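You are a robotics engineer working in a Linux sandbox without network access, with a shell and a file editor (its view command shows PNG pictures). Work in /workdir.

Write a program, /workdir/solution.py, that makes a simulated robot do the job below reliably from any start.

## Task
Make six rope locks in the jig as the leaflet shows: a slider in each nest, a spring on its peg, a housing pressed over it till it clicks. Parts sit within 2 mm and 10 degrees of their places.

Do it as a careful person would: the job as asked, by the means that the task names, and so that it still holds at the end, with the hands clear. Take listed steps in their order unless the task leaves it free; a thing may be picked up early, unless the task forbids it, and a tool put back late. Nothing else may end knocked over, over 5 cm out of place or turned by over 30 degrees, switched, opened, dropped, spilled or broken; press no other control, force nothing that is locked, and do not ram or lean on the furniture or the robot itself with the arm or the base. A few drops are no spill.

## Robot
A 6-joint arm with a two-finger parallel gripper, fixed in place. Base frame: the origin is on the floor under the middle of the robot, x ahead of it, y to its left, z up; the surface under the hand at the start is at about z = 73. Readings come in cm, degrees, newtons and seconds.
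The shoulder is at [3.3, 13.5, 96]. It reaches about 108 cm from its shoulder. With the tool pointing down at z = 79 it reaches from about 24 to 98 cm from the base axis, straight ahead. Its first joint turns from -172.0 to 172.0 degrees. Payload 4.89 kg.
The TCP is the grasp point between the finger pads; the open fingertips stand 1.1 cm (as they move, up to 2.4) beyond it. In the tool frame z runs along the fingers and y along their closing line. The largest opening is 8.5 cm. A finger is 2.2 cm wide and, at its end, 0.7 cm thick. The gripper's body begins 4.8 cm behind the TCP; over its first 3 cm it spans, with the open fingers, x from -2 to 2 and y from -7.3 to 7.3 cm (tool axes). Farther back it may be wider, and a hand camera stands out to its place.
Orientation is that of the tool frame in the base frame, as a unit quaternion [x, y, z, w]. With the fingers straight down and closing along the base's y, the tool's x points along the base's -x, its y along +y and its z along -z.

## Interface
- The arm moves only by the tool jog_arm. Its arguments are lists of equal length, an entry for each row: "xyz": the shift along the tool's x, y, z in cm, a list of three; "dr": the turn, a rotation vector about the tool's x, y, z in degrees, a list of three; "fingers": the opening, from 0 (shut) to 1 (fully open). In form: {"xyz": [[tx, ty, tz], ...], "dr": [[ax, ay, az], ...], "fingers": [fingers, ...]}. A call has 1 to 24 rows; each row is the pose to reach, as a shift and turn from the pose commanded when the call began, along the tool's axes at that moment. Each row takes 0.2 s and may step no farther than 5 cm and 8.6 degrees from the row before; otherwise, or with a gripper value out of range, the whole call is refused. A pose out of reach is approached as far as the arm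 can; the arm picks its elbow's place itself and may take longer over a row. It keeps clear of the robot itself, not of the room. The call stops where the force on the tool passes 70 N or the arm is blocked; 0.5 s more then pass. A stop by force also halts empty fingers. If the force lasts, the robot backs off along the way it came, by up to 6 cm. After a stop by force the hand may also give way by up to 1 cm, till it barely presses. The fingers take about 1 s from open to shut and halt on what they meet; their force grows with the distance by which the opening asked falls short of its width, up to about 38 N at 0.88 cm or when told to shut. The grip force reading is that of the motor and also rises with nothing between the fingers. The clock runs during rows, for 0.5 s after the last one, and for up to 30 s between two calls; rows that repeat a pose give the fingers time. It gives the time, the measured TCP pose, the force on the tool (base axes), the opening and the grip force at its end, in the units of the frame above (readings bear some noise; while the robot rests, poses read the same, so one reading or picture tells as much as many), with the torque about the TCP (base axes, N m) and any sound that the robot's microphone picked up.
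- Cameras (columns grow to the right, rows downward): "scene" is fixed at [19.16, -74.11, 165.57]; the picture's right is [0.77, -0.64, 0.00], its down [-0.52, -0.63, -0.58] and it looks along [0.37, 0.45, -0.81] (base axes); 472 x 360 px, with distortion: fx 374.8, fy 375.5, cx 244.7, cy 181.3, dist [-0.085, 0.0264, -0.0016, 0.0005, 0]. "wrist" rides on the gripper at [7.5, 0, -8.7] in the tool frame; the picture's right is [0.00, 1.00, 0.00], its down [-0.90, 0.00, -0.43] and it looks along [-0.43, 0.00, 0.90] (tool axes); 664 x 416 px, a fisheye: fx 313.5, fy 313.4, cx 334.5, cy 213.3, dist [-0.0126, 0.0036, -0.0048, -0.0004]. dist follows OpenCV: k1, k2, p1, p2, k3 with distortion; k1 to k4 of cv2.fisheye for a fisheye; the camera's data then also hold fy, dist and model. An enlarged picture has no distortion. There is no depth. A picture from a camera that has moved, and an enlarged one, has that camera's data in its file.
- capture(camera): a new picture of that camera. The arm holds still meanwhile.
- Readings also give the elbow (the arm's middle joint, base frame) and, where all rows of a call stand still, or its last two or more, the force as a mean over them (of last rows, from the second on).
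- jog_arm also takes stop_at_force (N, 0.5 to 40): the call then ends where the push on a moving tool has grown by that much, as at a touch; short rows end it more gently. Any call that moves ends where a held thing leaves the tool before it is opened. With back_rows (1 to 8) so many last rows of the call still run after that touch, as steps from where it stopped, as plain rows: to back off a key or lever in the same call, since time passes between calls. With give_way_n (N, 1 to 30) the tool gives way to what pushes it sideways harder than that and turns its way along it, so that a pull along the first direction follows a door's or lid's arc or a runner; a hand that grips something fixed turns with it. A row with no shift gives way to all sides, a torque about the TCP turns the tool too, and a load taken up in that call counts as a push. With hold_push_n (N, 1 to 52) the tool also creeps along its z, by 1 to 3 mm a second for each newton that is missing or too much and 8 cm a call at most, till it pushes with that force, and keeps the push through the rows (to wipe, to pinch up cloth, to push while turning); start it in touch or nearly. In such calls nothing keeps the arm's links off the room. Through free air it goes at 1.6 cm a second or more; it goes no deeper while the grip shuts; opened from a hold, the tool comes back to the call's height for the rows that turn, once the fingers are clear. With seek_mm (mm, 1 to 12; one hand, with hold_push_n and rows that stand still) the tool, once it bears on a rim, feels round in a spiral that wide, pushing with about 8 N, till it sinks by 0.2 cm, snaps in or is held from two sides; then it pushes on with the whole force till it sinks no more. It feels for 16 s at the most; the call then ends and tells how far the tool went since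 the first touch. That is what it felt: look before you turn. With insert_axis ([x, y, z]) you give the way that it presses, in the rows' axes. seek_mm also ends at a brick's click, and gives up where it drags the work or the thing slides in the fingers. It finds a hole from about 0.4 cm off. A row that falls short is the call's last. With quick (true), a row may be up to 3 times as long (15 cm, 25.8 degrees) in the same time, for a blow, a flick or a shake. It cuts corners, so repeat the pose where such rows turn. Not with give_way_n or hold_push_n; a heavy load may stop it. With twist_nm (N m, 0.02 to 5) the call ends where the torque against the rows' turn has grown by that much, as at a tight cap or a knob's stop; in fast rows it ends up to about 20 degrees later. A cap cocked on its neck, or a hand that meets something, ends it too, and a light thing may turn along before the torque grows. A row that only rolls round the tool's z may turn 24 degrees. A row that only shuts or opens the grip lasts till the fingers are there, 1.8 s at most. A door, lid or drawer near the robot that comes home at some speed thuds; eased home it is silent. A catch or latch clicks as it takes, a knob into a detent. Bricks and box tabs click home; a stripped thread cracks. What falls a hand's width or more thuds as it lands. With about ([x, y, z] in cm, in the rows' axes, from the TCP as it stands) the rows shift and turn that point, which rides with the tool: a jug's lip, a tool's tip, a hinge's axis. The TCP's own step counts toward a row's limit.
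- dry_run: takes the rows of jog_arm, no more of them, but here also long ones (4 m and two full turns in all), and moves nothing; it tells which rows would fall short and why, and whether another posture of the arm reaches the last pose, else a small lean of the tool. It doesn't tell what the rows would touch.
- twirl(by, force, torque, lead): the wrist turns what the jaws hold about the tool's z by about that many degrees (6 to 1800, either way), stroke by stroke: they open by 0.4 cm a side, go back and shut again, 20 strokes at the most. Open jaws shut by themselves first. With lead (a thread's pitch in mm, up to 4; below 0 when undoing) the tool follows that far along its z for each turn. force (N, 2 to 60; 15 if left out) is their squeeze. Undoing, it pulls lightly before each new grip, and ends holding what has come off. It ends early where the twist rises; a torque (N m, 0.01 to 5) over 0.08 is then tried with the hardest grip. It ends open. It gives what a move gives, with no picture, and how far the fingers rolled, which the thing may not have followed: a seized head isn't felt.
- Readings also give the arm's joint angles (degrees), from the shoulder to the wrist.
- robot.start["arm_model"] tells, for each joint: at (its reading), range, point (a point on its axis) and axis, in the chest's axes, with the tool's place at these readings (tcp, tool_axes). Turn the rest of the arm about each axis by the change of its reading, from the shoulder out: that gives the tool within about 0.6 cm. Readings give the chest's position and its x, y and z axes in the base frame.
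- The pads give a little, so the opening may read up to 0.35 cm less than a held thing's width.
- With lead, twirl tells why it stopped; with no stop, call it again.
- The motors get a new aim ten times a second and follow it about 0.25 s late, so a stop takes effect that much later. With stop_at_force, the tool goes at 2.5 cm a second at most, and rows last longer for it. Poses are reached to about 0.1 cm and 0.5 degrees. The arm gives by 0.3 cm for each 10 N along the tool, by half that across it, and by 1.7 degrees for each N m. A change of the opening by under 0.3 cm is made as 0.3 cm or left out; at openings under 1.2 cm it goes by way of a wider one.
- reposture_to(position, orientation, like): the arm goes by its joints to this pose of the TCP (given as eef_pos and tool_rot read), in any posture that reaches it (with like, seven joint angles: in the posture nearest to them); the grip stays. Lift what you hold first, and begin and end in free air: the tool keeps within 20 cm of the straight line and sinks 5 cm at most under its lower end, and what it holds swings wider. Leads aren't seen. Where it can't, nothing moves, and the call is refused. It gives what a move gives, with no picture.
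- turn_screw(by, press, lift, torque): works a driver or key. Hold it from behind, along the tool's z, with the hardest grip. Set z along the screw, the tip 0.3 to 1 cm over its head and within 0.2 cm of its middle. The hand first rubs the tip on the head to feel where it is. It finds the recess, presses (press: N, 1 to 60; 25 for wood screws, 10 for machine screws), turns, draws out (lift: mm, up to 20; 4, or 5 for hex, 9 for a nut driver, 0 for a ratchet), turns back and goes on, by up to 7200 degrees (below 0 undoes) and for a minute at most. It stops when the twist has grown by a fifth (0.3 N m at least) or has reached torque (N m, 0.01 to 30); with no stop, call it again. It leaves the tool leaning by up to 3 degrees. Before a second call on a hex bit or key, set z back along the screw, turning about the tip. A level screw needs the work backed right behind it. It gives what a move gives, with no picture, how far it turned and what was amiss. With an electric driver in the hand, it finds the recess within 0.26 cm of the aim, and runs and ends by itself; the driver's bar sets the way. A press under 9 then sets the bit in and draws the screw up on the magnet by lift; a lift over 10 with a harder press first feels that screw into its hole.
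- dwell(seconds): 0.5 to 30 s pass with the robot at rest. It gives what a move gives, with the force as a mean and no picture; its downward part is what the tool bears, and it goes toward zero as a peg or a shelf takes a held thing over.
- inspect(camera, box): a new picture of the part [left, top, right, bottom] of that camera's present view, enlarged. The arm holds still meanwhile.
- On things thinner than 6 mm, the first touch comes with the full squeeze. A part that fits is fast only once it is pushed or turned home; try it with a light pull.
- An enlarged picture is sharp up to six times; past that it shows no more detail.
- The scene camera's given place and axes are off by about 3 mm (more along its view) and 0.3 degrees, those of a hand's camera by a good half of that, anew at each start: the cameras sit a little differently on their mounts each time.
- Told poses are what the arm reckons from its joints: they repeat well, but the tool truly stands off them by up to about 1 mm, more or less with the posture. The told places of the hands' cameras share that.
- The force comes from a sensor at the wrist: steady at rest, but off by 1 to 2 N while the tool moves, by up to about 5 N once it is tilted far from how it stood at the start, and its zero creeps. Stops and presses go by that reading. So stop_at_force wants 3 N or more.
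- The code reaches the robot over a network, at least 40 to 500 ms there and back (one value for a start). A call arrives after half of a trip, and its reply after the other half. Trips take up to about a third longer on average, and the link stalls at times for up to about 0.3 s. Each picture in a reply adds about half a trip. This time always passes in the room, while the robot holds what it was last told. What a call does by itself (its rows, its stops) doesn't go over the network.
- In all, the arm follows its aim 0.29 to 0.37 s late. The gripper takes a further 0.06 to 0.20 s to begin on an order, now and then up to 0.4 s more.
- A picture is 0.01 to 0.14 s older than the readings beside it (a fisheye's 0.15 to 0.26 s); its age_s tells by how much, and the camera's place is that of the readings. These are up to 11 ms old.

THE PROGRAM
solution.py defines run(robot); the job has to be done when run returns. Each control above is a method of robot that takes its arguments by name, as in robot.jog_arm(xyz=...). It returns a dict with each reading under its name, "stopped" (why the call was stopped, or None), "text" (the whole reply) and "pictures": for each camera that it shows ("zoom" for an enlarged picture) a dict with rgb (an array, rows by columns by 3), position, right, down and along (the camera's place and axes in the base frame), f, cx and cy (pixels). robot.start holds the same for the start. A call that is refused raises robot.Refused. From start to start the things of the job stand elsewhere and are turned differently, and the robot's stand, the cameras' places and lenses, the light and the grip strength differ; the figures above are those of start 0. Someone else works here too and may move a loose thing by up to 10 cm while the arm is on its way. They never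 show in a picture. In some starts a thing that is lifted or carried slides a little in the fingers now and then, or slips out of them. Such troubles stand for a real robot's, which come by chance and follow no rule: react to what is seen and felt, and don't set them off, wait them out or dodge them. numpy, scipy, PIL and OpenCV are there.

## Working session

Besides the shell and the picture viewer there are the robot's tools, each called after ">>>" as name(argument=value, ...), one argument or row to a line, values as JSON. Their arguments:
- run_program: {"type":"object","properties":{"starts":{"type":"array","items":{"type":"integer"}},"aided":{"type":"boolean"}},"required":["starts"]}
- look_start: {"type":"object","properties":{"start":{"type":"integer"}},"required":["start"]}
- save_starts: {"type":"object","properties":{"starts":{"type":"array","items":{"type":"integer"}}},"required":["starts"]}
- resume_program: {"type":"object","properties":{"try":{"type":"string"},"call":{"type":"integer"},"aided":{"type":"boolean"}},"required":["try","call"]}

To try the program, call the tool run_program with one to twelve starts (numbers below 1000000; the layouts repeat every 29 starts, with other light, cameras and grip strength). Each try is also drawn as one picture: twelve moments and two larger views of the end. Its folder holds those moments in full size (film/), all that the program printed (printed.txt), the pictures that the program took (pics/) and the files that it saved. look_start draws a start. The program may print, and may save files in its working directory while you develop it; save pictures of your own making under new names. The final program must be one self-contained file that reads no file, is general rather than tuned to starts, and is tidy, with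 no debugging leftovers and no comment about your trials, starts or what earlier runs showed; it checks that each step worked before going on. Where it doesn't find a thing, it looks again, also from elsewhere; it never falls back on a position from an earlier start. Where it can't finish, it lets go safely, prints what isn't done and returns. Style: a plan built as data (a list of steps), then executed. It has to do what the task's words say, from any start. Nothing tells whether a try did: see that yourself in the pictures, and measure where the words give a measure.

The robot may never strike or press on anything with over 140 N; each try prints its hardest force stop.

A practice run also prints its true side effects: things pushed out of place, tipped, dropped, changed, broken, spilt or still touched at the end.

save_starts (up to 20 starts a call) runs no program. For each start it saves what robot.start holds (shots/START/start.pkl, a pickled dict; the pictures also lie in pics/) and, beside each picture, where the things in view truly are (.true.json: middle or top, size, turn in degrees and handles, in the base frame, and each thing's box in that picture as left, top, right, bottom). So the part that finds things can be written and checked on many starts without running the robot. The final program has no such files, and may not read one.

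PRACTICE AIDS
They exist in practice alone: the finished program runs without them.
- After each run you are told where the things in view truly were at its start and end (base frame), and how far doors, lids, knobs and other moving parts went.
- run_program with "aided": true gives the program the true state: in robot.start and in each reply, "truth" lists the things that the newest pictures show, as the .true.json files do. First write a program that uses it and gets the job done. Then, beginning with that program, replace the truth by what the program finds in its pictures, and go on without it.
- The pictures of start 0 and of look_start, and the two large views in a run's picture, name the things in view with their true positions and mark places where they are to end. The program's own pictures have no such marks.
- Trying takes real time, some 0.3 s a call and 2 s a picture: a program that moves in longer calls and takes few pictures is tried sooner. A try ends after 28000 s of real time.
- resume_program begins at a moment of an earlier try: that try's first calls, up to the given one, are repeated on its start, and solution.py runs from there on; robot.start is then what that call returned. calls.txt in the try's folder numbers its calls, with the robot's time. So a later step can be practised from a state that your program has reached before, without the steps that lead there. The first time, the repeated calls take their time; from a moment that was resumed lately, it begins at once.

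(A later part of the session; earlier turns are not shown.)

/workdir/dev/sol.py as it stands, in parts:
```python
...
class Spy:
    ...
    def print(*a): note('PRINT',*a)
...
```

>>> run_program(
  starts=[110,111,114,115,116],
)

```text
start 110: the program ran to its end; ended at 1154 s after 524 calls; force stops 0; side effects: none; picture: runs/050_start110/film.png
truly, at the start (base frame, cm): rope lock slider middle [71.0, -25.4, 73.3], turned -52.0 degrees; rope lock slider middle [71.4, -41.1, 74.3], turned 26.0 degrees; rope lock spring middle [63.3, -68.3, 74.0], turned 123.0 degrees; rope lock slider middle [74.0, -71.9, 74.3], turned 165.0 degrees; rope lock slider middle [80.8, -64.1, 74.3], turned -49.0 degrees; rope lock spring middle [61.1, -70.4, 74.0], turned -123.0 degrees; rope lock slider middle [54.7, -38.8, 74.3], turned -125.0 degrees; rope lock slider middle [58.2, -73.3, 74.3], turned 125.0 degrees; rope lock spring middle [57.9, -61.7, 75.2], turned 38.0 degrees; rope lock housing middle [48.7, -16.5, 73.6], turned 90.0 degrees; rope lock housing middle [61.5, -17.8, 74.6], turned 180.0 degrees; rope lock housing middle [70.2, 4.3, 73.6], turned -133.0 degrees; rope lock housing middle [49.1, -31.7, 73.6], turned 106.0 degrees; rope lock housing middle [73.3, -3.4, 74.8], turned -104.0 degrees; rope lock housing middle [67.7, -13.1, 74.8], turned -95.0 degrees; housing rack middle [65.2, -7.7, 73.9], turned -90.0 degrees
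truly, at the end (base frame, cm): rope lock spring middle [60.2, -22.7, 76.4], turned -114.0 degrees; rope lock slider middle [65.8, -22.7, 75.3], turned -90.0 degrees; rope lock slider middle [60.2, -22.6, 75.3], turned 90.0 degrees; rope lock spring middle [65.8, -22.6, 76.4], turned 56.0 degrees; rope lock housing middle [65.8, -22.7, 76.3], turned -90.0 degrees; rope lock housing middle [65.8, -35.5, 76.3], turned 90.0 degrees; rope lock housing middle [60.2, -35.4, 76.3], turned 90.0 degrees; rope lock housing middle [60.2, -29.1, 76.3], turned 90.0 degrees; rope lock housing middle [60.2, -22.6, 76.3], turned 90.0 degrees; rope lock housing middle [65.8, -29.0, 76.3], turned 90.0 degrees; housing rack middle [65.2, -7.7, 73.9], turned -90.0 degrees; slider rack middle [63.0, -51.5, 73.9], turned -90.0 degrees; rope lock leaflet middle [91.1, -27.6, 86.3], turned -89.0 degrees; spring rack middle [67.0, -62.8, 73.9], turned -89.0 degrees
fit slider 6: the slider is not as it was seen before
Six rope locks are assembled.

start 111: the program ran to its end; ended at 1034 s after 505 calls; force stops 0; side effects: none; picture: runs/050_start111/film.png
truly, at the start (base frame, cm): rope lock slider middle [79.8, -44.9, 74.3], turned 138.0 degrees; rope lock spring middle [74.8, -67.8, 75.2], turned -15.0 degrees; rope lock slider middle [51.9, -48.2, 75.5], turned 102.0 degrees; rope lock spring middle [78.6, -39.5, 74.0], turned -97.0 degrees; rope lock slider middle [67.8, -35.7, 75.3], turned 25.0 degrees; rope lock slider middle [63.5, -31.0, 75.3], turned 169.0 degrees; rope lock slider middle [57.9, -31.7, 74.3], turned -147.0 degrees; rope lock spring middle [67.9, -29.7, 75.0], turned -11.0 degrees; rope lock slider middle [51.4, -58.9, 75.5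], turned 64.0 degrees; rope lock spring middle [65.2, -40.8, 75.0], turned -66.0 degrees; rope lock housing middle [74.1, 0.7, 73.6], turned 16.0 degrees; rope lock housing middle [51.4, -20.4, 73.6], turned -140.0 degrees; rope lock housing middle [52.7, -32.0, 73.6], turned -109.0 degrees; rope lock housing middle [66.5, -22.8, 74.6], turned -73.0 degrees; rope lock housing middle [76.7, -7.3, 74.5], turned -125.0 degrees; rope lock housing middle [72.6, -20.3, 74.1], turned 64.0 degrees
truly, at the end (base frame, cm): rope lock spring middle [65.2, -27.5, 76.4], turned 15.0 degrees; rope lock spring middle [70.9, -27.7, 76.4], turned -97.0 degrees; rope lock slider middle [70.8, -27.7, 75.3], turned 90.0 degrees; rope lock slider middle [65.2, -27.6, 75.3], turned 90.0 degrees; rope lock housing middle [65.2, -33.9, 76.3], turned 90.0 degrees; rope lock housing middle [70.8, -33.9, 76.3], turned 90.0 degrees; rope lock housing middle [70.8, -40.3, 76.3], turned 90.0 degrees; rope lock housing middle [65.2, -40.4, 76.3], turned 90.0 degrees; rope lock housing middle [70.8, -27.7, 76.3], turned -90.0 degrees; rope lock housing middle [65.2, -27.6, 76.3], turned 90.0 degrees; slider rack middle [57.6, -54.5, 73.9], turned -109.0 degrees; housing rack middle [67.9, -11.3, 73.9], turned -90.0 degrees; rope lock leaflet middle [94.7, -32.5, 86.3], turned -86.0 degrees; spring rack middle [70.6, -69.5, 73.9], turned -94.0 degrees
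Six rope locks are assembled.

start 114: the program ran to its end; ended at 1238 s after 512 calls; force stops 0; side effects: none; picture: runs/050_start114/film.png
truly, at the start (base frame, cm): rope lock slider middle [57.3, -50.5, 74.3], turned -91.0 degrees; rope lock spring middle [68.1, -81.9, 74.0], turned 155.0 degrees; rope lock slider middle [80.9, -60.9, 74.3], turned -5.0 degrees; rope lock slider middle [82.1, -70.7, 74.3], turned -54.0 degrees; rope lock spring middle [68.2, -47.3, 75.0], turned -104.0 degrees; rope lock slider middle [83.1, -66.2, 74.3], turned -141.0 degrees; rope lock spring middle [52.5, -74.6, 74.0], turned -138.0 degrees; rope lock slider middle [63.1, -29.9, 75.3], turned 122.0 degrees; rope lock spring middle [52.8, -64.5, 74.0], turned -54.0 degrees; rope lock slider middle [68.2, -44.5, 75.3], turned -5.0 degrees; rope lock spring middle [52.0, -68.3, 74.0], turned -44.0 degrees; rope lock housing middle [76.3, -46.1, 73.6], turned 58.0 degrees; rope lock housing middle [79.7, -29.9, 73.6], turned 21.0 degrees; rope lock housing middle [55.8, -36.5, 73.6], turned -79.0 degrees; rope lock housing middle [68.4, -17.7, 74.2], turned 60.0 degrees; rope lock housing middle [74.6, -38.7, 74.2], turned 92.0 degrees
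truly, at the end (base frame, cm): rope lock spring middle [65.3, -32.7, 76.4], turned 172.0 degrees; rope lock slider middle [65.2, -32.7, 75.3], turned -90.0 degrees; rope lock slider middle [70.8, -32.6, 75.3], turned 90.0 degrees; rope lock spring middle [70.8, -32.6, 76.4], turned -54.0 degrees; rope lock housing middle [70.8, -32.6, 76.3], turned -90.0 degrees; rope lock housing middle [65.2, -39.0, 76.3], turned 90.0 degrees; rope lock housing middle [70.8, -45.5, 76.3], turned 90.0 degrees; rope lock housing middle [65.2, -32.7, 76.3], turned 90.0 degrees; rope lock housing middle [70.8, -39.0, 76.3], turned 90.0 degrees; rope lock housing middle [65.2, -45.4, 76.3], turned -90.0 degrees; slider rack middle [68.0, -61.5, 73.9], turned -90.0 degrees; housing rack middle [59.6, -14.3, 73.9], turned -112.0 degrees; rope lock leaflet middle [95.8, -36.0, 86.3], turned -92.0 degrees; spring rack middle [68.0, -74.0, 73.9], turned -90.0 degrees
Six rope locks are assembled.

start 115: the program ran to its end; ended at 1067 s after 503 calls; force stops 0; side effects: none; picture: runs/050_start115/film.png
truly, at the start (base frame, cm): rope lock slider middle [45.4, -27.1, 74.3], turned 55.0 degrees; rope lock slider middle [46.9, -56.4, 74.3], turned 52.0 degrees; rope lock slider middle [60.6, -54.6, 75.5], turned -163.0 degrees; rope lock slider middle [72.9, -70.8, 74.3], turned -7.0 degrees; rope lock slider middle [54.1, -47.9, 74.3], turned -90.0 degrees; rope lock slider middle [72.2, -30.2, 74.3], turned -121.0 degrees; rope lock housing middle [53.2, -22.2, 73.6], turned -172.0 degrees; rope lock housing middle [56.7, -12.4, 74.3], turned -85.0 degrees; rope lock housing middle [76.6, -21.0, 73.6], turned 4.0 degrees; rope lock housing middle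 [80.9, -4.2, 73.6], turned -167.0 degrees; rope lock housing middle [63.1, -15.7, 74.2], turned 73.0 degrees; rope lock housing middle [45.3, -43.5, 73.6], turned 96.0 degrees
truly, at the end (base frame, cm): rope lock spring middle [65.9, -22.5, 76.4], turned 101.0 degrees; rope lock slider middle [60.2, -22.7, 75.3], turned 90.0 degrees; rope lock spring middle [60.2, -22.7, 76.4], turned 161.0 degrees; rope lock slider middle [65.8, -22.6, 75.3], turned -90.0 degrees; rope lock housing middle [65.8, -35.4, 76.3], turned 90.0 degrees; rope lock housing middle [60.2, -29.1, 76.3], turned -90.0 degrees; rope lock housing middle [60.2, -35.3, 76.3], turned 90.0 degrees; rope lock housing middle [65.8, -29.1, 76.3], turned 90.0 degrees; rope lock housing middle [65.8, -22.6, 76.3], turned 90.0 degrees; rope lock housing middle [60.2, -22.7, 76.3], turned -90.0 degrees; slider rack middle [63.0, -51.5, 73.9], turned -90.0 degrees; housing rack middle [65.5, -5.7, 73.9], turned -88.0 degrees; rope lock leaflet middle [90.6, -29.3, 86.3], turned -89.0 degrees; spring rack middle [63.0, -64.0, 73.9], turned -90.0 degrees
fit housing 2: the move ended early: stopped in row 12: the held thing left the tool; the commanded pose is now the measured one
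Six rope locks are assembled.

start 116: the program ran to its end; ended at 1120 s after 516 calls; force stops 0; side effects: none; picture: runs/050_start116/film.png
truly, at the start (base frame, cm): rope lock slider middle [65.4, -39.1, 73.3], turned -71.0 degrees; rope lock spring middle [43.0, -34.1, 74.0], turned 56.0 degrees; rope lock slider middle [67.9, -48.6, 74.3], turned -104.0 degrees; rope lock slider middle [55.3, -25.9, 75.3], turned -32.0 degrees; rope lock slider middle [54.4, -32.7, 75.3], turned 2.0 degrees; rope lock slider middle [60.6, -16.9, 75.3], turned -102.0 degrees; rope lock spring middle [70.0, -42.9, 74.0], turned 85.0 degrees; rope lock slider middle [59.8, -45.4, 75.5], turned 61.0 degrees; rope lock spring middle [67.8, -57.6, 74.0], turned -40.0 degrees; rope lock housing middle [58.5, -9.7, 74.8], turned 71.0 degrees; rope lock housing middle [47.1, -13.6, 73.6], turned 71.0 degrees; rope lock housing middle [40.6, -17.8, 73.6], turned -11.0 degrees; rope lock housing middle [68.7, -34.9, 73.6], turned 121.0 degrees; rope lock housing middle [59.7, 9.0, 73.6], turned 39.0 degrees; rope lock housing middle [47.3, -26.2, 73.6], turned -141.0 degrees; housing rack middle [61.3, -5.9, 73.9], turned -89.0 degrees
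truly, at the end (base frame, cm): rope lock slider middle [55.2, -22.7, 75.3], turned -90.0 degrees; rope lock slider middle [60.8, -22.6, 75.3], turned -90.0 degrees; rope lock spring middle [55.2, -22.7, 76.4], turned -118.0 degrees; rope lock spring middle [60.8, -22.6, 76.4], turned -40.0 degrees; rope lock housing middle [55.2, -22.7, 76.3], turned -90.0 degrees; rope lock housing middle [55.2, -29.1, 76.3], turned -90.0 degrees; rope lock housing middle [60.8, -29.0, 76.3], turned -90.0 degrees; rope lock housing middle [55.2, -35.5, 76.3], turned 90.0 degrees; rope lock housing middle [60.8, -22.6, 76.3], turned 90.0 degrees; rope lock housing middle [60.8, -35.4, 76.3], turned 90.0 degrees; slider rack middle [58.0, -51.5, 73.9], turned -90.0 degrees; housing rack middle [61.3, -5.9, 73.9], turned -89.0 degrees; rope lock leaflet middle [83.7, -29.5, 86.3], turned -91.0 degrees; spring rack middle [58.0, -64.0, 73.9], turned -90.0 degrees
fit slider 6: the move ended early: stopped in row 9: the held thing left the tool; the commanded pose is now the measured one
Six rope locks are assembled.
```

>>> run_program(
  starts=[117,118,119,120,121],
)

```text
start 117: the program ran to its end; ended at 1258 s after 500 calls; force stops 0; side effects: none; picture: runs/051_start117/film.png
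truly, at the start (base frame, cm): rope lock slider middle [63.2, -25.2, 75.3], turned -122.0 degrees; rope lock slider middle [46.9, -55.8, 74.3], turned 7.0 degrees; rope lock slider middle [74.8, -33.8, 74.3], turned -58.0 degrees; rope lock slider middle [60.8, -32.4, 75.3], turned -178.0 degrees; rope lock slider middle [50.3, -52.3, 74.3], turned -40.0 degrees; rope lock slider middle [60.4, -56.4, 75.5], turned 94.0 degrees; rope lock housing middle [48.5, -30.1, 73.6], turned 25.0 degrees; rope lock housing middle [68.3, 2.4, 73.6], turned -92.0 degrees; rope lock housing middle [63.2, 9.9, 73.6], turned -90.0 degrees; rope lock housing middle [72.5, -18.2, 73.6], turned -145.0 degrees; rope lock housing middle [39.4, -24.1, 73.6], turned 83.0 degrees; rope lock housing middle [76.5, -3.8, 73.6], turned 41.0 degrees
truly, at the end (base frame, cm): rope lock slider middle [65.8, -22.5, 75.3], turned 90.0 degrees; rope lock spring middle [65.8, -22.5, 76.4], turned 71.0 degrees; rope lock slider middle [60.2, -22.7, 75.3], turned 90.0 degrees; rope lock spring middle [60.2, -22.7, 76.4], turned -28.0 degrees; rope lock slider middle [65.8, -35.4, 75.3], turned -90.0 degrees; rope lock slider middle [65.8, -29.0, 75.3], turned 90.0 degrees; rope lock housing middle [65.8, -35.4, 76.3], turned 90.0 degrees; rope lock housing middle [60.2, -22.7, 76.3], turned 90.0 degrees; rope lock housing middle [65.8, -22.5, 76.3], turned 90.0 degrees; rope lock housing middle [60.2, -35.4, 76.3], turned -90.0 degrees; rope lock housing middle [65.8, -29.0, 76.3], turned -90.0 degrees; rope lock housing middle [60.2, -29.1, 76.3], turned 90.0 degrees; housing rack middle [63.0, -6.5, 73.9], turned -90.0 degrees; slider rack middle [63.4, -51.7, 73.9], turned -98.0 degrees;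 rope lock leaflet middle [90.7, -30.1, 86.3], turned -91.0 degrees; spring rack middle [62.5, -63.8, 73.9], turned -90.0 degrees
Six rope locks are assembled.

start 118: the program ran to its end; ended at 1358 s after 556 calls; force stops 0; side effects: none; picture: runs/051_start118/film.png
truly, at the start (base frame, cm): rope lock slider middle [60.1, -22.8, 73.3], turned -14.0 degrees; rope lock spring middle [55.3, -48.8, 74.0], turned -112.0 degrees; rope lock slider middle [54.9, -59.1, 74.3], turned 60.0 degrees; rope lock spring middle [67.8, -68.9, 74.0], turned 88.0 degrees; rope lock slider middle [60.3, -26.5, 74.3], turned 1.0 degrees; rope lock spring middle [50.4, -46.5, 74.0], turned 150.0 degrees; rope lock slider middle [54.6, -72.1, 74.3], turned 15.0 degrees; rope lock spring middle [82.8, -66.4, 74.0], turned -150.0 degrees; rope lock slider middle [68.1, -42.6, 73.6], turned 3.0 degrees; rope lock slider middle [50.8, -61.3, 74.3], turned 95.0 degrees; rope lock spring middle [81.5, -63.8, 74.0], turned 16.0 degrees; rope lock housing middle [59.8, 9.3, 73.6], turned 135.0 degrees; rope lock housing middle [54.9, -20.9, 73.6], turned 104.0 degrees; rope lock housing middle [67.5, -22.5, 74.6], turned 88.0 degrees; rope lock housing middle [54.4, -14.2, 73.6], turned 139.0 degrees; rope lock housing middle [55.7, -29.7, 73.6], turned -95.0 degrees
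truly, at the end (base frame, cm): rope lock slider middle [65.2, -22.7, 75.3], turned -90.0 degrees; rope lock slider middle [70.8, -29.1, 75.3], turned 90.0 degrees; rope lock spring middle [70.8, -22.6, 76.4], turned 150.0 degrees; rope lock spring middle [65.3, -22.7, 76.4], turned -123.0 degrees; rope lock slider middle [70.8, -22.6, 75.3], turned 90.0 degrees; rope lock housing middle [65.2, -22.7, 76.3], turned -90.0 degrees; rope lock housing middle [70.8, -29.1, 76.3], turned -90.0 degrees; rope lock housing middle [65.2, -35.4, 76.3], turned -90.0 degrees; rope lock housing middle [70.8, -22.6, 76.3], turned -90.0 degrees; rope lock housing middle [70.8, -35.5, 76.3], turned 90.0 degrees; rope lock housing middle [65.2, -29.1, 76.3], turned -90.0 degrees; rope lock leaflet middle [90.9, -30.3, 86.3], turned -85.0 degrees; slider rack middle [66.9, -50.7, 73.9], turned -85.0 degrees; housing rack middle [68.0, -6.5, 73.9], turned -90.0 degrees; spring rack middle [68.0, -64.0, 73.9], turned -90.0 degrees
fit slider 1: the move ended early: stopped in row 15: the held thing left the tool; the commanded pose is now the measured one
fit slider 6: the slider is not as it was seen before
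fit housing 1: the move ended early: stopped in row 11: the held thing left the tool; the commanded pose is now the measured one
Six rope locks are assembled.

start 119: the program ran to its end; ended at 1090 s after 509 calls; force stops 0; side effects: none; picture: runs/051_start119/film.png
truly, at the start (base frame, cm): rope lock slider middle [109.1, 1.7, 74.3], turned 109.0 degrees; rope lock slider middle [66.1, 14.9, 74.3], turned -135.0 degrees; rope lock slider middle [72.9, 40.5, 74.3], turned 103.0 degrees; rope lock slider middle [68.9, 6.6, 74.3], turned -119.0 degrees; rope lock slider middle [109.9, 6.8, 74.3], turned -98.0 degrees; rope lock slider middle [90.4, 2.5, 75.5], turned 152.0 degrees; rope lock housing middle [44.2, 18.9, 73.6], turned 97.0 degrees; rope lock housing middle [70.0, 12.8, 73.6], turned -47.0 degrees; rope lock housing middle [82.8, 31.1, 73.6], turned 100.0 degrees; rope lock housing middle [41.5, 37.5, 73.6], turned -67.0 degrees; rope lock housing middle [78.7, 26.7, 74.3], turned 101.0 degrees; rope lock housing middle [63.8, 32.5, 74.6], turned -38.0 degrees
truly, at the end (base frame, cm): rope lock slider middle [65.6, 26.6, 75.3], turned 135.0 degrees; rope lock spring middle [65.6, 26.6, 76.4], turned -102.0 degrees; rope lock spring middle [69.6, 30.5, 76.4], turned 33.0 degrees; rope lock slider middle [69.6, 30.5, 75.3], turned -45.0 degrees; rope lock housing middle [69.6, 30.5, 76.3], turned -45.0 degrees; rope lock housing middle [74.6, 17.6, 76.3], turned -45.0 degrees; rope lock housing middle [65.6, 26.6, 76.3], turned 135.0 degrees; rope lock housing middle [70.2, 22.0, 76.3], turned -44.0 degrees; rope lock housing middle [74.1, 26.0, 76.3], turned 135.0 degrees; rope lock housing middle [78.6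, 21.5, 76.3], turned -45.0 degrees; housing rack middle [56.2, 40.0, 73.9], turned -45.0 degrees; slider rack middle [88.4, 6.7, 73.9], turned -48.0 degrees; rope lock leaflet middle [91.1, 43.0, 86.3], turned -45.0 degrees; spring rack middle [96.9, -0.7, 73.9], turned -45.0 degrees
fit slider 5: the slider is not as it was seen before
Six rope locks are assembled.

start 120: the program ran to its end; ended at 1066 s after 502 calls; force stops 0; side effects: none; picture: runs/051_start120/film.png
truly, at the start (base frame, cm): rope lock slider middle [47.1, -50.7, 74.3], turned -96.0 degrees; rope lock spring middle [73.6, -63.5, 74.0], turned 108.0 degrees; rope lock slider middle [46.1, -61.9, 74.3], turned 40.0 degrees; rope lock slider middle [66.6, -47.5, 74.3], turned 83.0 degrees; rope lock spring middle [66.6, -65.5, 74.0], turned 156.0 degrees; rope lock slider middle [67.4, -39.3, 74.3], turned 160.0 degrees; rope lock slider middle [59.1, -43.8, 75.3], turned -20.0 degrees; rope lock spring middle [71.6, -63.8, 74.0], turned 31.0 degrees; rope lock slider middle [75.3, -57.0, 74.3], turned 178.0 degrees; rope lock housing middle [58.3, -31.1, 74.6], turned -133.0 degrees; rope lock housing middle [45.7, -28.3, 73.6], turned 149.0 degrees; rope lock housing middle [38.8, -19.9, 73.6], turned -144.0 degrees; rope lock housing middle [58.1, -37.5, 74.6], turned -127.0 degrees; rope lock housing middle [70.4, 1.8, 73.6], turned -15.0 degrees; rope lock housing middle [69.8, -31.5, 73.6], turned 6.0 degrees; housing rack middle [58.0, -11.5, 73.9], turned -90.0 degrees
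truly, at the end (base frame, cm): rope lock spring middle [55.2, -27.6, 76.4], turned 115.0 degrees; rope lock spring middle [60.8, -27.7, 76.4], turned 156.0 degrees; rope lock slider middle [60.8, -27.7, 75.3], turned -90.0 degrees; rope lock slider middle [55.2, -27.6, 75.3], turned -90.0 degrees; rope lock housing middle [60.8, -33.9, 76.3], turned -90.0 degrees; rope lock housing middle [55.2, -40.5, 76.3], turned 90.0 degrees; rope lock housing middle [55.2, -27.6, 76.3], turned 90.0 degrees; rope lock housing middle [60.8, -40.5, 76.3], turned -90.0 degrees; rope lock housing middle [60.8, -27.7, 76.3], turned 90.0 degrees; rope lock housing middle [55.2, -34.1, 76.3], turned -90.0 degrees; housing rack middle [58.0, -11.5, 73.9], turned -90.0 degrees; slider rack middle [58.0, -56.5, 73.9], turned -90.0 degrees; rope lock leaflet middle [84.2, -32.3, 86.3], turned -90.0 degrees; spring rack middle [58.0, -69.0, 73.9], turned -90.0 degrees
Six rope locks are assembled.

start 121: the program ran to its end; ended at 1272 s after 505 calls; force stops 0; side effects: none; picture: runs/051_start121/film.png
truly, at the start (base frame, cm): rope lock slider middle [51.8, -25.0, 74.3], turned 113.0 degrees; rope lock spring middle [55.2, -60.6, 74.0], turned 91.0 degrees; rope lock slider middle [70.5, -35.0, 73.3], turned -116.0 degrees; rope lock slider middle [79.2, -69.6, 74.3], turned 98.0 degrees; rope lock slider middle [46.3, -28.4, 74.3], turned -13.0 degrees; rope lock slider middle [75.3, -41.1, 74.3], turned 160.0 degrees; rope lock spring middle [50.5, -67.9, 74.0], turned 42.0 degrees; rope lock slider middle [78.1, -53.5, 74.3], turned -35.0 degrees; rope lock housing middle [44.7, -21.3, 73.6], turned -80.0 degrees; rope lock housing middle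 [43.7, -0.5, 73.6], turned -136.0 degrees; rope lock housing middle [59.8, 4.5, 73.6], turned 25.0 degrees; rope lock housing middle [75.9, -33.5, 73.6], turned 47.0 degrees; rope lock housing middle [62.4, -20.2, 74.6], turned -83.0 degrees; rope lock housing middle [45.1, -11.6, 73.6], turned -8.0 degrees; housing rack middle [63.0, -6.5, 73.9], turned -90.0 degrees; slider rack middle [63.0, -51.5, 73.9], turned -90.0 degrees
truly, at the end (base frame, cm): rope lock slider middle [65.8, -29.0, 75.3], turned 90.0 degrees; rope lock spring middle [65.8, -22.7, 76.4], turned 91.0 degrees; rope lock slider middle [60.2, -22.7, 75.3], turned 90.0 degrees; rope lock slider middle [65.8, -22.6, 75.3], turned -90.0 degrees; rope lock spring middle [60.3, -22.7, 76.4], turned 13.0 degrees; rope lock slider middle [65.8, -35.5, 75.3], turned 90.0 degrees; rope lock housing middle [60.2, -29.1, 76.3], turned -90.0 degrees; rope lock housing middle [60.2, -22.7, 76.3], turned -90.0 degrees; rope lock housing middle [65.8, -22.7, 76.3], turned 90.0 degrees; rope lock housing middle [60.2, -35.4, 76.3], turned -90.0 degrees; rope lock housing middle [65.8, -35.5, 76.3], turned 90.0 degrees; rope lock housing middle [65.8, -29.0, 76.3], turned -90.0 degrees; housing rack middle [63.0, -6.5, 73.9], turned -90.0 degrees; slider rack middle [63.0, -51.5, 73.9], turned -90.0 degrees; rope lock leaflet middle [89.7, -26.2, 86.3], turned -90.0 degrees; spring rack middle [63.0, -64.0, 73.9], turned -90.0 degrees
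Six rope locks are assembled.
```

>>> run_program(
  starts=[122,123,124,125,126],
)

```text
start 122: the program ran to its end; ended at 1127 s after 490 calls; force stops 0; side effects: none; picture: runs/052_start122/film.png
truly, at the start (base frame, cm): rope lock slider middle [78.4, -40.4, 74.3], turned -159.0 degrees; rope lock slider middle [76.4, -45.4, 74.3], turned 175.0 degrees; rope lock slider middle [80.5, -32.3, 74.3], turned -106.0 degrees; rope lock spring middle [64.3, -69.3, 74.0], turned -125.0 degrees; rope lock slider middle [69.0, -29.4, 75.3], turned 75.0 degrees; rope lock slider middle [53.8, -60.5, 74.3], turned 124.0 degrees; rope lock slider middle [69.0, -73.2, 74.3], turned 88.0 degrees; rope lock housing middle [49.6, -32.1, 73.6], turned -47.0 degrees; rope lock housing middle [53.5, -39.8, 73.6], turned 5.0 degrees; rope lock housing middle [72.1, 6.9, 73.6], turned 80.0 degrees; rope lock housing middle [80.9, -20.5, 73.6], turned 112.0 degrees; rope lock housing middle [59.2, -19.8, 73.6], turned 59.0 degrees; rope lock housing middle [52.0, -5.3, 73.6], turned 107.0 degrees; housing rack middle [68.0, -6.5, 73.9], turned -90.0 degrees
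truly, at the end (base frame, cm): rope lock slider middle [70.8, -35.3, 75.3], turned 90.0 degrees; rope lock spring middle [65.2, -22.6, 76.4], turned -127.0 degrees; rope lock slider middle [70.8, -22.6, 75.3], turned -90.0 degrees; rope lock spring middle [70.8, -22.6, 76.4], turned 3.0 degrees; rope lock slider middle [65.2, -22.6, 75.3], turned 90.0 degrees; rope lock housing middle [70.8, -22.6, 76.3], turned 90.0 degrees; rope lock housing middle [70.8, -35.3, 76.3], turned -90.0 degrees; rope lock housing middle [65.2, -22.6, 76.3], turned -90.0 degrees; rope lock housing middle [65.2, -29.0, 76.3], turned -90.0 degrees; rope lock housing middle [70.8, -28.9, 76.3], turned -90.0 degrees; rope lock housing middle [65.2, -35.4, 76.3], turned 90.0 degrees; housing rack middle [68.0, -6.5, 73.9], turned -90.0 degrees; slider rack middle [67.4, -53.0, 73.9], turned -88.0 degrees; rope lock leaflet middle [95.7, -30.4, 86.3], turned -91.0 degrees; spring rack middle [69.6, -64.0, 73.9], turned -89.0 degrees
Six rope locks are assembled.

start 123: the program ran to its end; ended at 1351 s after 523 calls; force stops 0; side effects: none; picture: runs/052_start123/film.png
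truly, at the start (base frame, cm): rope lock slider middle [74.9, -11.2, 74.3], turned -7.0 degrees; rope lock slider middle [80.8, 7.5, 75.3], turned -43.0 degrees; rope lock slider middle [73.8, 1.5, 74.3], turned 65.0 degrees; rope lock spring middle [71.2, 17.0, 75.0], turned 54.0 degrees; rope lock slider middle [64.9, 3.4, 74.3], turned 99.0 degrees; rope lock slider middle [110.4, -12.5, 74.3], turned -151.0 degrees; rope lock slider middle [100.0, -23.9, 74.3], turned 55.0 degrees; rope lock housing middle [51.2, 17.3, 73.6], turned 129.0 degrees; rope lock housing middle [69.9, 46.6, 73.6], turned 76.0 degrees; rope lock housing middle [76.3, 27.4, 73.6], turned -128.0 degrees; rope lock housing middle [59.2, 45.0, 73.6], turned -38.0 degrees; rope lock housing middle [72.0, 35.1, 73.6], turned -124.0 degrees; rope lock housing middle [85.8, 14.2, 73.6], turned -14.0 degrees
truly, at the end (base frame, cm): rope lock spring middle [73.1, 20.0, 76.4], turned -149.0 degrees; rope lock slider middle [73.1, 20.0, 75.3], turned -45.0 degrees; rope lock spring middle [69.1, 16.1, 76.4], turned 65.0 degrees; rope lock slider middle [69.1, 16.1, 75.3], turned 135.0 degrees; rope lock housing middle [73.1, 20.0, 76.3], turned -45.0 degrees; rope lock housing middle [69.1, 16.1, 76.3], turned -45.0 degrees; rope lock housing middle [82.1, 11.0, 76.3], turned -45.0 degrees; rope lock housing middle [73.7, 11.5, 76.3], turned 135.0 degrees; rope lock housing middle [77.6, 15.5, 76.3], turned 135.0 degrees; rope lock housing middle [78.2, 7.0, 76.3], turned 135.0 degrees; housing rack middle [59.7, 29.4, 73.9], turned -45.0 degrees; slider rack middle [91.6, -2.4, 73.9], turned -45.0 degrees; rope lock leaflet middle [96.2, 31.2, 86.3], turned -43.0 degrees; spring rack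 middle [99.8, -12.4, 73.9], turned -44.0 degrees
Six rope locks are assembled.

start 124: the program ran to its end; ended at 1224 s after 547 calls; force stops 0; side effects: none; picture: runs/052_start124/film.png
truly, at the start (base frame, cm): rope lock slider middle [66.2, -39.4, 75.3], turned 31.0 degrees; rope lock spring middle [65.6, -70.0, 74.0], turned 61.0 degrees; rope lock slider middle [54.4, -50.5, 74.3], turned -15.0 degrees; rope lock slider middle [59.9, -55.6, 75.5], turned 73.0 degrees; rope lock spring middle [58.2, -47.4, 74.0], turned 10.0 degrees; rope lock slider middle [78.3, -41.6, 74.3], turned 106.0 degrees; rope lock spring middle [62.3, -72.8, 74.0], turned -97.0 degrees; rope lock slider middle [82.7, -48.4, 74.3], turned 92.0 degrees; rope lock slider middle [73.3, -25.5, 75.3], turned 135.0 degrees; rope lock housing middle [58.7, -7.0, 74.4], turned -91.0 degrees; rope lock housing middle [48.7, -12.1, 73.6], turned 54.0 degrees; rope lock housing middle [67.6, -27.1, 74.6], turned -101.0 degrees; rope lock housing middle [78.3, -30.4, 73.6], turned 54.0 degrees; rope lock housing middle [56.1, -28.9, 73.6], turned -89.0 degrees; rope lock housing middle [75.9, 3.2, 73.6], turned 21.0 degrees; housing rack middle [67.6, -7.2, 73.9], turned -92.0 degrees
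truly, at the end (base frame, cm): rope lock slider middle [70.8, -22.7, 75.3], turned -90.0 degrees; rope lock slider middle [65.2, -22.5, 75.3], turned 90.0 degrees; rope lock spring middle [70.9, -22.7, 76.4], turned 11.0 degrees; rope lock spring middle [65.2, -22.5, 76.4], turned -90.0 degrees; rope lock housing middle [65.2, -29.1, 76.3], turned -90.0 degrees; rope lock housing middle [65.2, -22.5, 76.3], turned -90.0 degrees; rope lock housing middle [70.8, -29.0, 76.3], turned 90.0 degrees; rope lock housing middle [65.2, -35.5, 76.3], turned -90.0 degrees; rope lock housing middle [70.8, -35.5, 76.3], turned 90.0 degrees; rope lock housing middle [70.8, -22.7, 76.3], turned -90.0 degrees; housing rack middle [67.6, -7.2, 73.9], turned -92.0 degrees; slider rack middle [68.0, -51.5, 73.9], turned -90.0 degrees; rope lock leaflet middle [95.8, -26.2, 86.3], turned -88.0 degrees; spring rack middle [68.0, -64.0, 73.9], turned -90.0 degrees
fit housing 4: the move ended early: stopped in row 6: the held thing left the tool; the commanded pose is now the measured one
Six rope locks are assembled.

start 125: the program ran to its end; ended at 1321 s after 572 calls; force stops 0; side effects: none; picture: runs/052_start125/film.png
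truly, at the start (base frame, cm): rope lock slider middle [55.2, -34.4, 74.3], turned 100.0 degrees; rope lock spring middle [47.8, -60.5, 74.0], turned -142.0 degrees; rope lock slider middle [68.6, -32.0, 75.3], turned -141.0 degrees; rope lock spring middle [63.5, -68.6, 74.0], turned 147.0 degrees; rope lock slider middle [50.2, -68.1, 74.3], turned -94.0 degrees; rope lock spring middle [78.9, -70.2, 74.0], turned 2.0 degrees; rope lock slider middle [51.1, -46.6, 74.3], turned 73.0 degrees; rope lock spring middle [63.3, -26.9, 75.0], turned -102.0 degrees; rope lock slider middle [54.1, -26.0, 74.3], turned -41.0 degrees; rope lock spring middle [59.0, -60.0, 74.0], turned 18.0 degrees; rope lock slider middle [50.3, -37.6, 74.3], turned -154.0 degrees; rope lock spring middle [68.7, -68.8, 74.0], turned 16.0 degrees; rope lock housing middle [42.6, -21.3, 73.6], turned -71.0 degrees; rope lock housing middle [72.9, -17.5, 73.6], turned 133.0 degrees; rope lock housing middle [61.0, 7.5, 73.6], turned -69.0 degrees; rope lock housing middle [74.3, -10.3, 73.6], turned -112.0 degrees
truly, at the end (base frame, cm): rope lock slider middle [65.8, -22.6, 75.3], turned 90.0 degrees; rope lock spring middle [65.8, -22.6, 76.4], turned 147.0 degrees; rope lock slider middle [60.2, -22.6, 75.3], turned 90.0 degrees; rope lock spring middle [60.2, -22.6, 76.4], turned 125.0 degrees; rope lock housing middle [65.8, -22.6, 76.3], turned -90.0 degrees; rope lock housing middle [60.2, -22.6, 76.3], turned 90.0 degrees; rope lock housing middle [60.2, -35.3, 76.3], turned -90.0 degrees; rope lock housing middle [65.8, -29.0, 76.3], turned 90.0 degrees; rope lock housing middle [60.2, -29.0, 76.3], turned 90.0 degrees; rope lock housing middle [65.8, -35.3, 76.3], turned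 90.0 degrees; housing rack middle [63.0, -6.5, 73.9], turned -90.0 degrees; slider rack middle [63.0, -51.5, 73.9], turned -90.0 degrees; rope lock leaflet middle [89.1, -28.5, 86.3], turned -88.0 degrees; spring rack middle [63.0, -64.0, 73.9], turned -90.0 degrees
fit slider 6: the move ended early: stopped in row 13: the held thing left the tool; the commanded pose is now the measured one
fit spring 2: the move ended early: stopped in row 8: the held thing left the tool; the commanded pose is now the measured one
fit spring 6: the move ended early: stopped in row 12: the held thing left the tool; the commanded pose is now the measured one
fit spring 6: the fingers did not close on the spring
Six rope locks are assembled.

start 126: the program ran to its end; ended at 1236 s after 494 calls; force stops 0; side effects: none; picture: runs/052_start126/film.png
truly, at the start (base frame, cm): rope lock slider middle [54.7, -29.5, 74.3], turned -174.0 degrees; rope lock slider middle [78.9, -41.8, 74.3], turned 94.0 degrees; rope lock slider middle [57.1, -56.1, 74.3], turned 81.0 degrees; rope lock slider middle [68.2, -37.8, 75.3], turned 150.0 degrees; rope lock slider middle [84.0, -55.4, 74.3], turned 23.0 degrees; rope lock slider middle [54.6, -35.1, 74.3], turned 136.0 degrees; rope lock housing middle [50.5, -18.9, 73.6], turned -124.0 degrees; rope lock housing middle [76.7, -32.4, 73.6], turned 75.0 degrees; rope lock housing middle [62.5, -31.2, 74.6], turned -133.0 degrees; rope lock housing middle [57.9, -23.3, 73.6], turned -58.0 degrees; rope lock housing middle [67.5, -20.4, 74.6], turned -84.0 degrees; rope lock housing middle [79.9, -23.5, 73.6], turned -23.0 degrees
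truly, at the end (base frame, cm): rope lock spring middle [70.8, -22.6, 76.4], turned -121.0 degrees; rope lock slider middle [65.2, -22.7, 75.3], turned 90.0 degrees; rope lock spring middle [65.2, -22.7, 76.4], turned -48.0 degrees; rope lock slider middle [70.8, -22.6, 75.3], turned 90.0 degrees; rope lock housing middle [70.8, -22.6, 76.3], turned 90.0 degrees; rope lock housing middle [65.2, -29.0, 76.3], turned -90.0 degrees; rope lock housing middle [65.2, -35.5, 76.3], turned 90.0 degrees; rope lock housing middle [70.8, -29.1, 76.3], turned -90.0 degrees; rope lock housing middle [70.8, -35.4, 76.3], turned 90.0 degrees; rope lock housing middle [65.2, -22.7, 76.3], turned 90.0 degrees; housing rack middle [68.0, -6.5, 73.9], turned -90.0 degrees; slider rack middle [68.0, -51.5, 73.9], turned -90.0 degrees; rope lock leaflet middle [95.1, -26.5, 86.3], turned -94.0 degrees; spring rack middle [68.0, -64.0, 73.9], turned -90.0 degrees
Six rope locks are assembled.
```

>>> run_program(
  starts=[127,128,129,130],
)

```text
start 127: the program ran to its end; ended at 1007 s after 456 calls; force stops 0; side effects: none; picture: runs/053_start127/film.png
truly, at the start (base frame, cm): rope lock slider middle [66.9, -28.2, 74.3], turned -69.0 degrees; rope lock spring middle [43.2, -31.6, 74.0], turned -118.0 degrees; rope lock slider middle [70.7, -67.2, 74.3], turned 59.0 degrees; rope lock slider middle [70.7, -27.3, 74.3], turned -106.0 degrees; rope lock spring middle [45.1, -50.4, 74.0], turned -103.0 degrees; rope lock slider middle [52.6, -57.0, 75.5], turned -164.0 degrees; rope lock slider middle [71.3, -54.7, 74.3], turned -103.0 degrees; rope lock spring middle [44.1, -39.6, 74.0], turned 16.0 degrees; rope lock slider middle [58.0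, -26.9, 75.3], turned -97.0 degrees; rope lock housing middle [40.9, -11.0, 73.6], turned 74.0 degrees; rope lock housing middle [40.1, 0.4, 73.6], turned 4.0 degrees; rope lock housing middle [72.0, -6.2, 73.6], turned -108.0 degrees; rope lock housing middle [45.3, -21.0, 73.6], turned -161.0 degrees; rope lock housing middle [70.4, -20.5, 73.6], turned 126.0 degrees; rope lock housing middle [66.8, -10.0, 74.4], turned 88.0 degrees; housing rack middle [58.0, -6.5, 73.9], turned -90.0 degrees
truly, at the end (base frame, cm): rope lock slider middle [55.2, -22.7, 75.3], turned 90.0 degrees; rope lock spring middle [60.9, -22.7, 76.4], turned 75.0 degrees; rope lock spring middle [55.1, -22.6, 76.4], turned -103.0 degrees; rope lock slider middle [60.8, -22.7, 75.3], turned -90.0 degrees; rope lock housing middle [60.8, -29.0, 76.3], turned 90.0 degrees; rope lock housing middle [60.8, -22.7, 76.3], turned 90.0 degrees; rope lock housing middle [55.2, -22.7, 76.3], turned 90.0 degrees; rope lock housing middle [60.8, -35.4, 76.3], turned 90.0 degrees; rope lock housing middle [55.2, -35.4, 76.3], turned 90.0 degrees; rope lock housing middle [55.2, -29.1, 76.3], turned 90.0 degrees; housing rack middle [58.0, -6.5, 73.9], turned -90.0 degrees; slider rack middle [57.9, -51.4, 73.9], turned -99.0 degrees; rope lock leaflet middle [85.5, -27.7, 86.3], turned -89.0 degrees; spring rack middle [58.0, -64.0, 73.9], turned -90.0 degrees
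Six rope locks are assembled.

start 128: the program ran to its end; ended at 1202 s after 560 calls; force stops 0; side effects: none; picture: runs/053_start128/film.png
truly, at the start (base frame, cm): rope lock slider middle [58.4, -62.5, 74.3], turned -75.0 degrees; rope lock slider middle [73.8, -50.6, 75.3], turned 125.0 degrees; rope lock spring middle [50.0, -69.7, 74.0], turned 115.0 degrees; rope lock slider middle [75.2, -56.8, 73.3], turned -120.0 degrees; rope lock spring middle [61.5, -88.1, 74.0], turned 11.0 degrees; rope lock slider middle [78.1, -72.6, 74.3], turned -163.0 degrees; rope lock slider middle [64.7, -68.4, 75.5], turned 35.0 degrees; rope lock spring middle [69.3, -57.2, 74.0], turned 36.0 degrees; rope lock slider middle [54.8, -79.9, 74.3], turned -141.0 degrees; rope lock spring middle [83.9, -72.3, 74.0], turned -57.0 degrees; rope lock housing middle [54.2, -47.8, 73.6], turned -157.0 degrees; rope lock housing middle [79.2, -36.7, 73.6], turned -148.0 degrees; rope lock housing middle [61.1, -50.6, 74.1], turned -104.0 degrees; rope lock housing middle [52.0, -37.2, 73.6], turned 63.0 degrees; rope lock housing middle [61.3, -10.2, 73.6], turned 77.0 degrees; rope lock housing middle [67.2, -34.3, 74.6], turned -66.0 degrees
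truly, at the end (base frame, cm): rope lock spring middle [70.8, -37.7, 76.4], turned 115.0 degrees; rope lock slider middle [65.2, -37.5, 75.3], turned -90.0 degrees; rope lock spring middle [65.2, -37.5, 76.4], turned 56.0 degrees; rope lock slider middle [70.8, -37.7, 75.3], turned 90.0 degrees; rope lock housing middle [70.8, -44.0, 76.3], turned -90.0 degrees; rope lock housing middle [65.2, -44.1, 76.3], turned 90.0 degrees; rope lock housing middle [70.8, -37.7, 76.3], turned 90.0 degrees; rope lock housing middle [65.2, -50.5, 76.3], turned 90.0 degrees; rope lock housing middle [65.2, -37.5, 76.3], turned -90.0 degrees; rope lock housing middle [70.8, -50.3, 76.3], turned 90.0 degrees; housing rack middle [68.0, -21.5, 73.9], turned -90.0 degrees; slider rack middle [68.0, -66.5, 73.9], turned -90.0 degrees; rope lock leaflet middle [95.7, -44.0, 86.3], turned -92.0 degrees; spring rack middle [68.0, -79.0, 73.9], turned -90.0 degrees
Six rope locks are assembled.

start 129: the program ran to its end; ended at 1174 s after 548 calls; force stops 0; side effects: none; picture: runs/053_start129/film.png
truly, at the start (base frame, cm): rope lock slider middle [63.0, -36.7, 75.3], turned -36.0 degrees; rope lock spring middle [71.8, -65.7, 75.2], turned -129.0 degrees; rope lock slider middle [45.6, -61.4, 74.3], turned 57.0 degrees; rope lock spring middle [63.1, -73.9, 74.0], turned 48.0 degrees; rope lock slider middle [51.1, -38.1, 74.3], turned 113.0 degrees; rope lock slider middle [72.0, -37.4, 73.3], turned 49.0 degrees; rope lock spring middle [49.1, -55.0, 74.0], turned -120.0 degrees; rope lock slider middle [68.2, -47.7, 73.3], turned -173.0 degrees; rope lock spring middle [69.1, -40.5, 74.0], turned 45.0 degrees; rope lock slider middle [55.8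, -46.9, 74.3], turned 178.0 degrees; rope lock spring middle [77.8, -57.7, 74.0], turned 147.0 degrees; rope lock housing middle [70.3, -32.0, 74.1], turned -119.0 degrees; rope lock housing middle [49.2, -24.6, 73.6], turned 90.0 degrees; rope lock housing middle [39.8, -16.2, 73.6], turned 88.0 degrees; rope lock housing middle [54.5, -31.8, 73.6], turned -30.0 degrees; rope lock housing middle [62.8, -25.7, 74.6], turned -115.0 degrees
truly, at the end (base frame, cm): rope lock slider middle [65.8, -27.6, 75.3], turned -90.0 degrees; rope lock spring middle [60.2, -27.6, 76.4], turned 54.0 degrees; rope lock spring middle [65.8, -27.7, 76.4], turned -122.0 degrees; rope lock slider middle [60.2, -27.6, 75.3], turned -90.0 degrees; rope lock housing middle [65.8, -40.5, 76.3], turned 90.0 degrees; rope lock housing middle [60.2, -27.6, 76.3], turned 90.0 degrees; rope lock housing middle [60.2, -40.5, 76.3], turned -90.0 degrees; rope lock housing middle [65.8, -27.6, 76.3], turned 90.0 degrees; rope lock housing middle [60.2, -34.0, 76.3], turned -90.0 degrees; rope lock housing middle [65.8, -34.1, 76.3], turned 90.0 degrees; rope lock leaflet middle [86.6, -33.1, 86.3], turned -91.0 degrees; housing rack middle [63.0, -11.5, 73.9], turned -90.0 degrees; slider rack middle [63.0, -56.5, 73.9], turned -90.0 degrees; spring rack middle [65.3, -67.8, 73.9], turned -90.0 degrees
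Six rope locks are assembled.

start 130: the program ran to its end; ended at 1184 s after 527 calls; force stops 0; side effects: none; picture: runs/053_start130/film.png
truly, at the start (base frame, cm): rope lock slider middle [51.8, -45.2, 74.3], turned 160.0 degrees; rope lock slider middle [63.4, -37.2, 75.3], turned -41.0 degrees; rope lock spring middle [69.7, -63.6, 75.2], turned -45.0 degrees; rope lock slider middle [72.3, -69.9, 74.3], turned -37.0 degrees; rope lock spring middle [59.4, -68.1, 74.0], turned -153.0 degrees; rope lock slider middle [72.2, -32.9, 74.3], turned 12.0 degrees; rope lock spring middle [54.8, -40.0, 74.0], turned 115.0 degrees; rope lock slider middle [76.7, -21.7, 74.3], turned -13.0 degrees; rope lock spring middle [68.6, -69.7, 74.0], turned -119.0 degrees; rope lock slider middle [47.6, -59.6, 74.3], turned 28.0 degrees; rope lock spring middle [75.6, -62.5, 74.0], turned 25.0 degrees; rope lock housing middle [64.7, 0.0, 74.8], turned -90.0 degrees; rope lock housing middle [72.5, -23.1, 73.6], turned -91.0 degrees; rope lock housing middle [61.7, -17.5, 74.6], turned -41.0 degrees; rope lock housing middle [36.9, -23.8, 73.6], turned -76.0 degrees; rope lock housing middle [54.9, -21.7, 73.6], turned -76.0 degrees
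truly, at the end (base frame, cm): rope lock spring middle [60.2, -22.6, 76.4], turned -72.0 degrees; rope lock slider middle [65.8, -22.7, 75.3], turned -90.0 degrees; rope lock slider middle [60.2, -22.6, 75.3], turned -90.0 degrees; rope lock spring middle [65.8, -22.6, 76.4], turned -166.0 degrees; rope lock slider middle [65.8, -28.9, 75.3], turned -90.0 degrees; rope lock housing middle [60.2, -35.3, 76.3], turned 90.0 degrees; rope lock housing middle [65.8, -28.9, 76.3], turned 90.0 degrees; rope lock housing middle [65.8, -35.4, 76.3], turned 90.0 degrees; rope lock housing middle [60.2, -29.0, 76.3], turned -90.0 degrees; rope lock housing middle [65.8, -22.7, 76.3], turned -89.0 degrees; rope lock housing middle [60.2, -22.6, 76.3], turned 90.0 degrees; slider rack middle [60.8, -51.1, 73.9], turned -103.0 degrees; housing rack middle [62.2, -5.4, 73.9], turned -89.0 degrees; rope lock leaflet middle [91.5, -27.4, 86.3], turned -91.0 degrees; spring rack middle [63.0, -64.0, 73.9], turned -90.0 degrees
clear the jig: the fingers did not close on the housing
Six rope locks are assembled.
```

```bash
cd /workdir && R=$(ls -d runs/04[89]_* runs/05[0-3]_*); echo $R | wc -w
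for k in "held thing left" "slid in the fingers" "did not close" "not as it was seen" "no way to take"; do echo "$k: $(cat $(for r in $R; do echo $r/printed.txt; done) | grep -c "$k") in $(grep -l "$k" $(for r in $R; do echo $r/printed.txt; done) | wc -l) tries"; done
cat $(for r in $R; do echo $r/printed.txt; done) | grep -v -e "held thing left" -e "slid in" -e "did not close" -e "not as it was" -e "no way to take" | sort | uniq -c | head
ls runs/053_start130; sed -n 440,446p runs/053_start130/calls.txt | cut -c1-200
cmp solution.py dev/final_v9.py && echo same; python dev/lint.py; grep -n "#" solution.py | grep -v -- "-----" | head; grep -n -i -E "\btry [0-9]|trial|start [0-9]|debug|open\(" solution.py | head
```

```text
29
held thing left: 16 in 8 tries
slid in the fingers: 2 in 2 tries
did not close: 3 in 3 tries
not as it was seen: 5 in 5 tries
no way to take: 1 in 1 tries
     29 Six rope locks are assembled.
calls.txt
film
film.png
pics
printed.txt
solution.py
440 1001.1 s jog_arm
441 1003.4 s jog_arm
442 1008.2 s jog_arm
443 1010.1 s jog_arm
444 1012.2 s jog_arm
445 1013.5 s jog_arm
446 1016.6 s jog_arm
same
once: []
undefined: set()
2027 lines []
915:    # ---- heights
978:    # ---- fixtures
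1027:    # ---- parts
1189:    # ---- nests
1308:    # ---- room
1371:    # ---- grasps
1496:    # ---- shoves
1563:    # ---- moving and looking
1607:    # ---- finding things
1684:    # ---- taking and leaving
```

```bash
cd /workdir && python - <<'E'
import glob,cv2,numpy as np
rows=[]
for r in ['049_start107','051_start118','052_start125','053_start130']:
    ps=sorted(glob.glob(f'runs/{r}/pics/*.png'))[-6:]
    rows.append(np.hstack([cv2.resize(cv2.imread(p),(240,240),interpolation=cv2.INTER_AREA) for p in ps])); print(r,ps[0],ps[-1])
cv2.imwrite('dev/last_locks.png',np.vstack(rows))
E
```

```text
049_start107 runs/049_start107/pics/657_zoom.png runs/049_start107/pics/662_zoom.png
051_start118 runs/051_start118/pics/604_zoom.png runs/051_start118/pics/609_zoom.png
052_start125 runs/052_start125/pics/620_zoom.png runs/052_start125/pics/625_zoom.png
053_start130 runs/053_start130/pics/570_zoom.png runs/053_start130/pics/575_zoom.png
```

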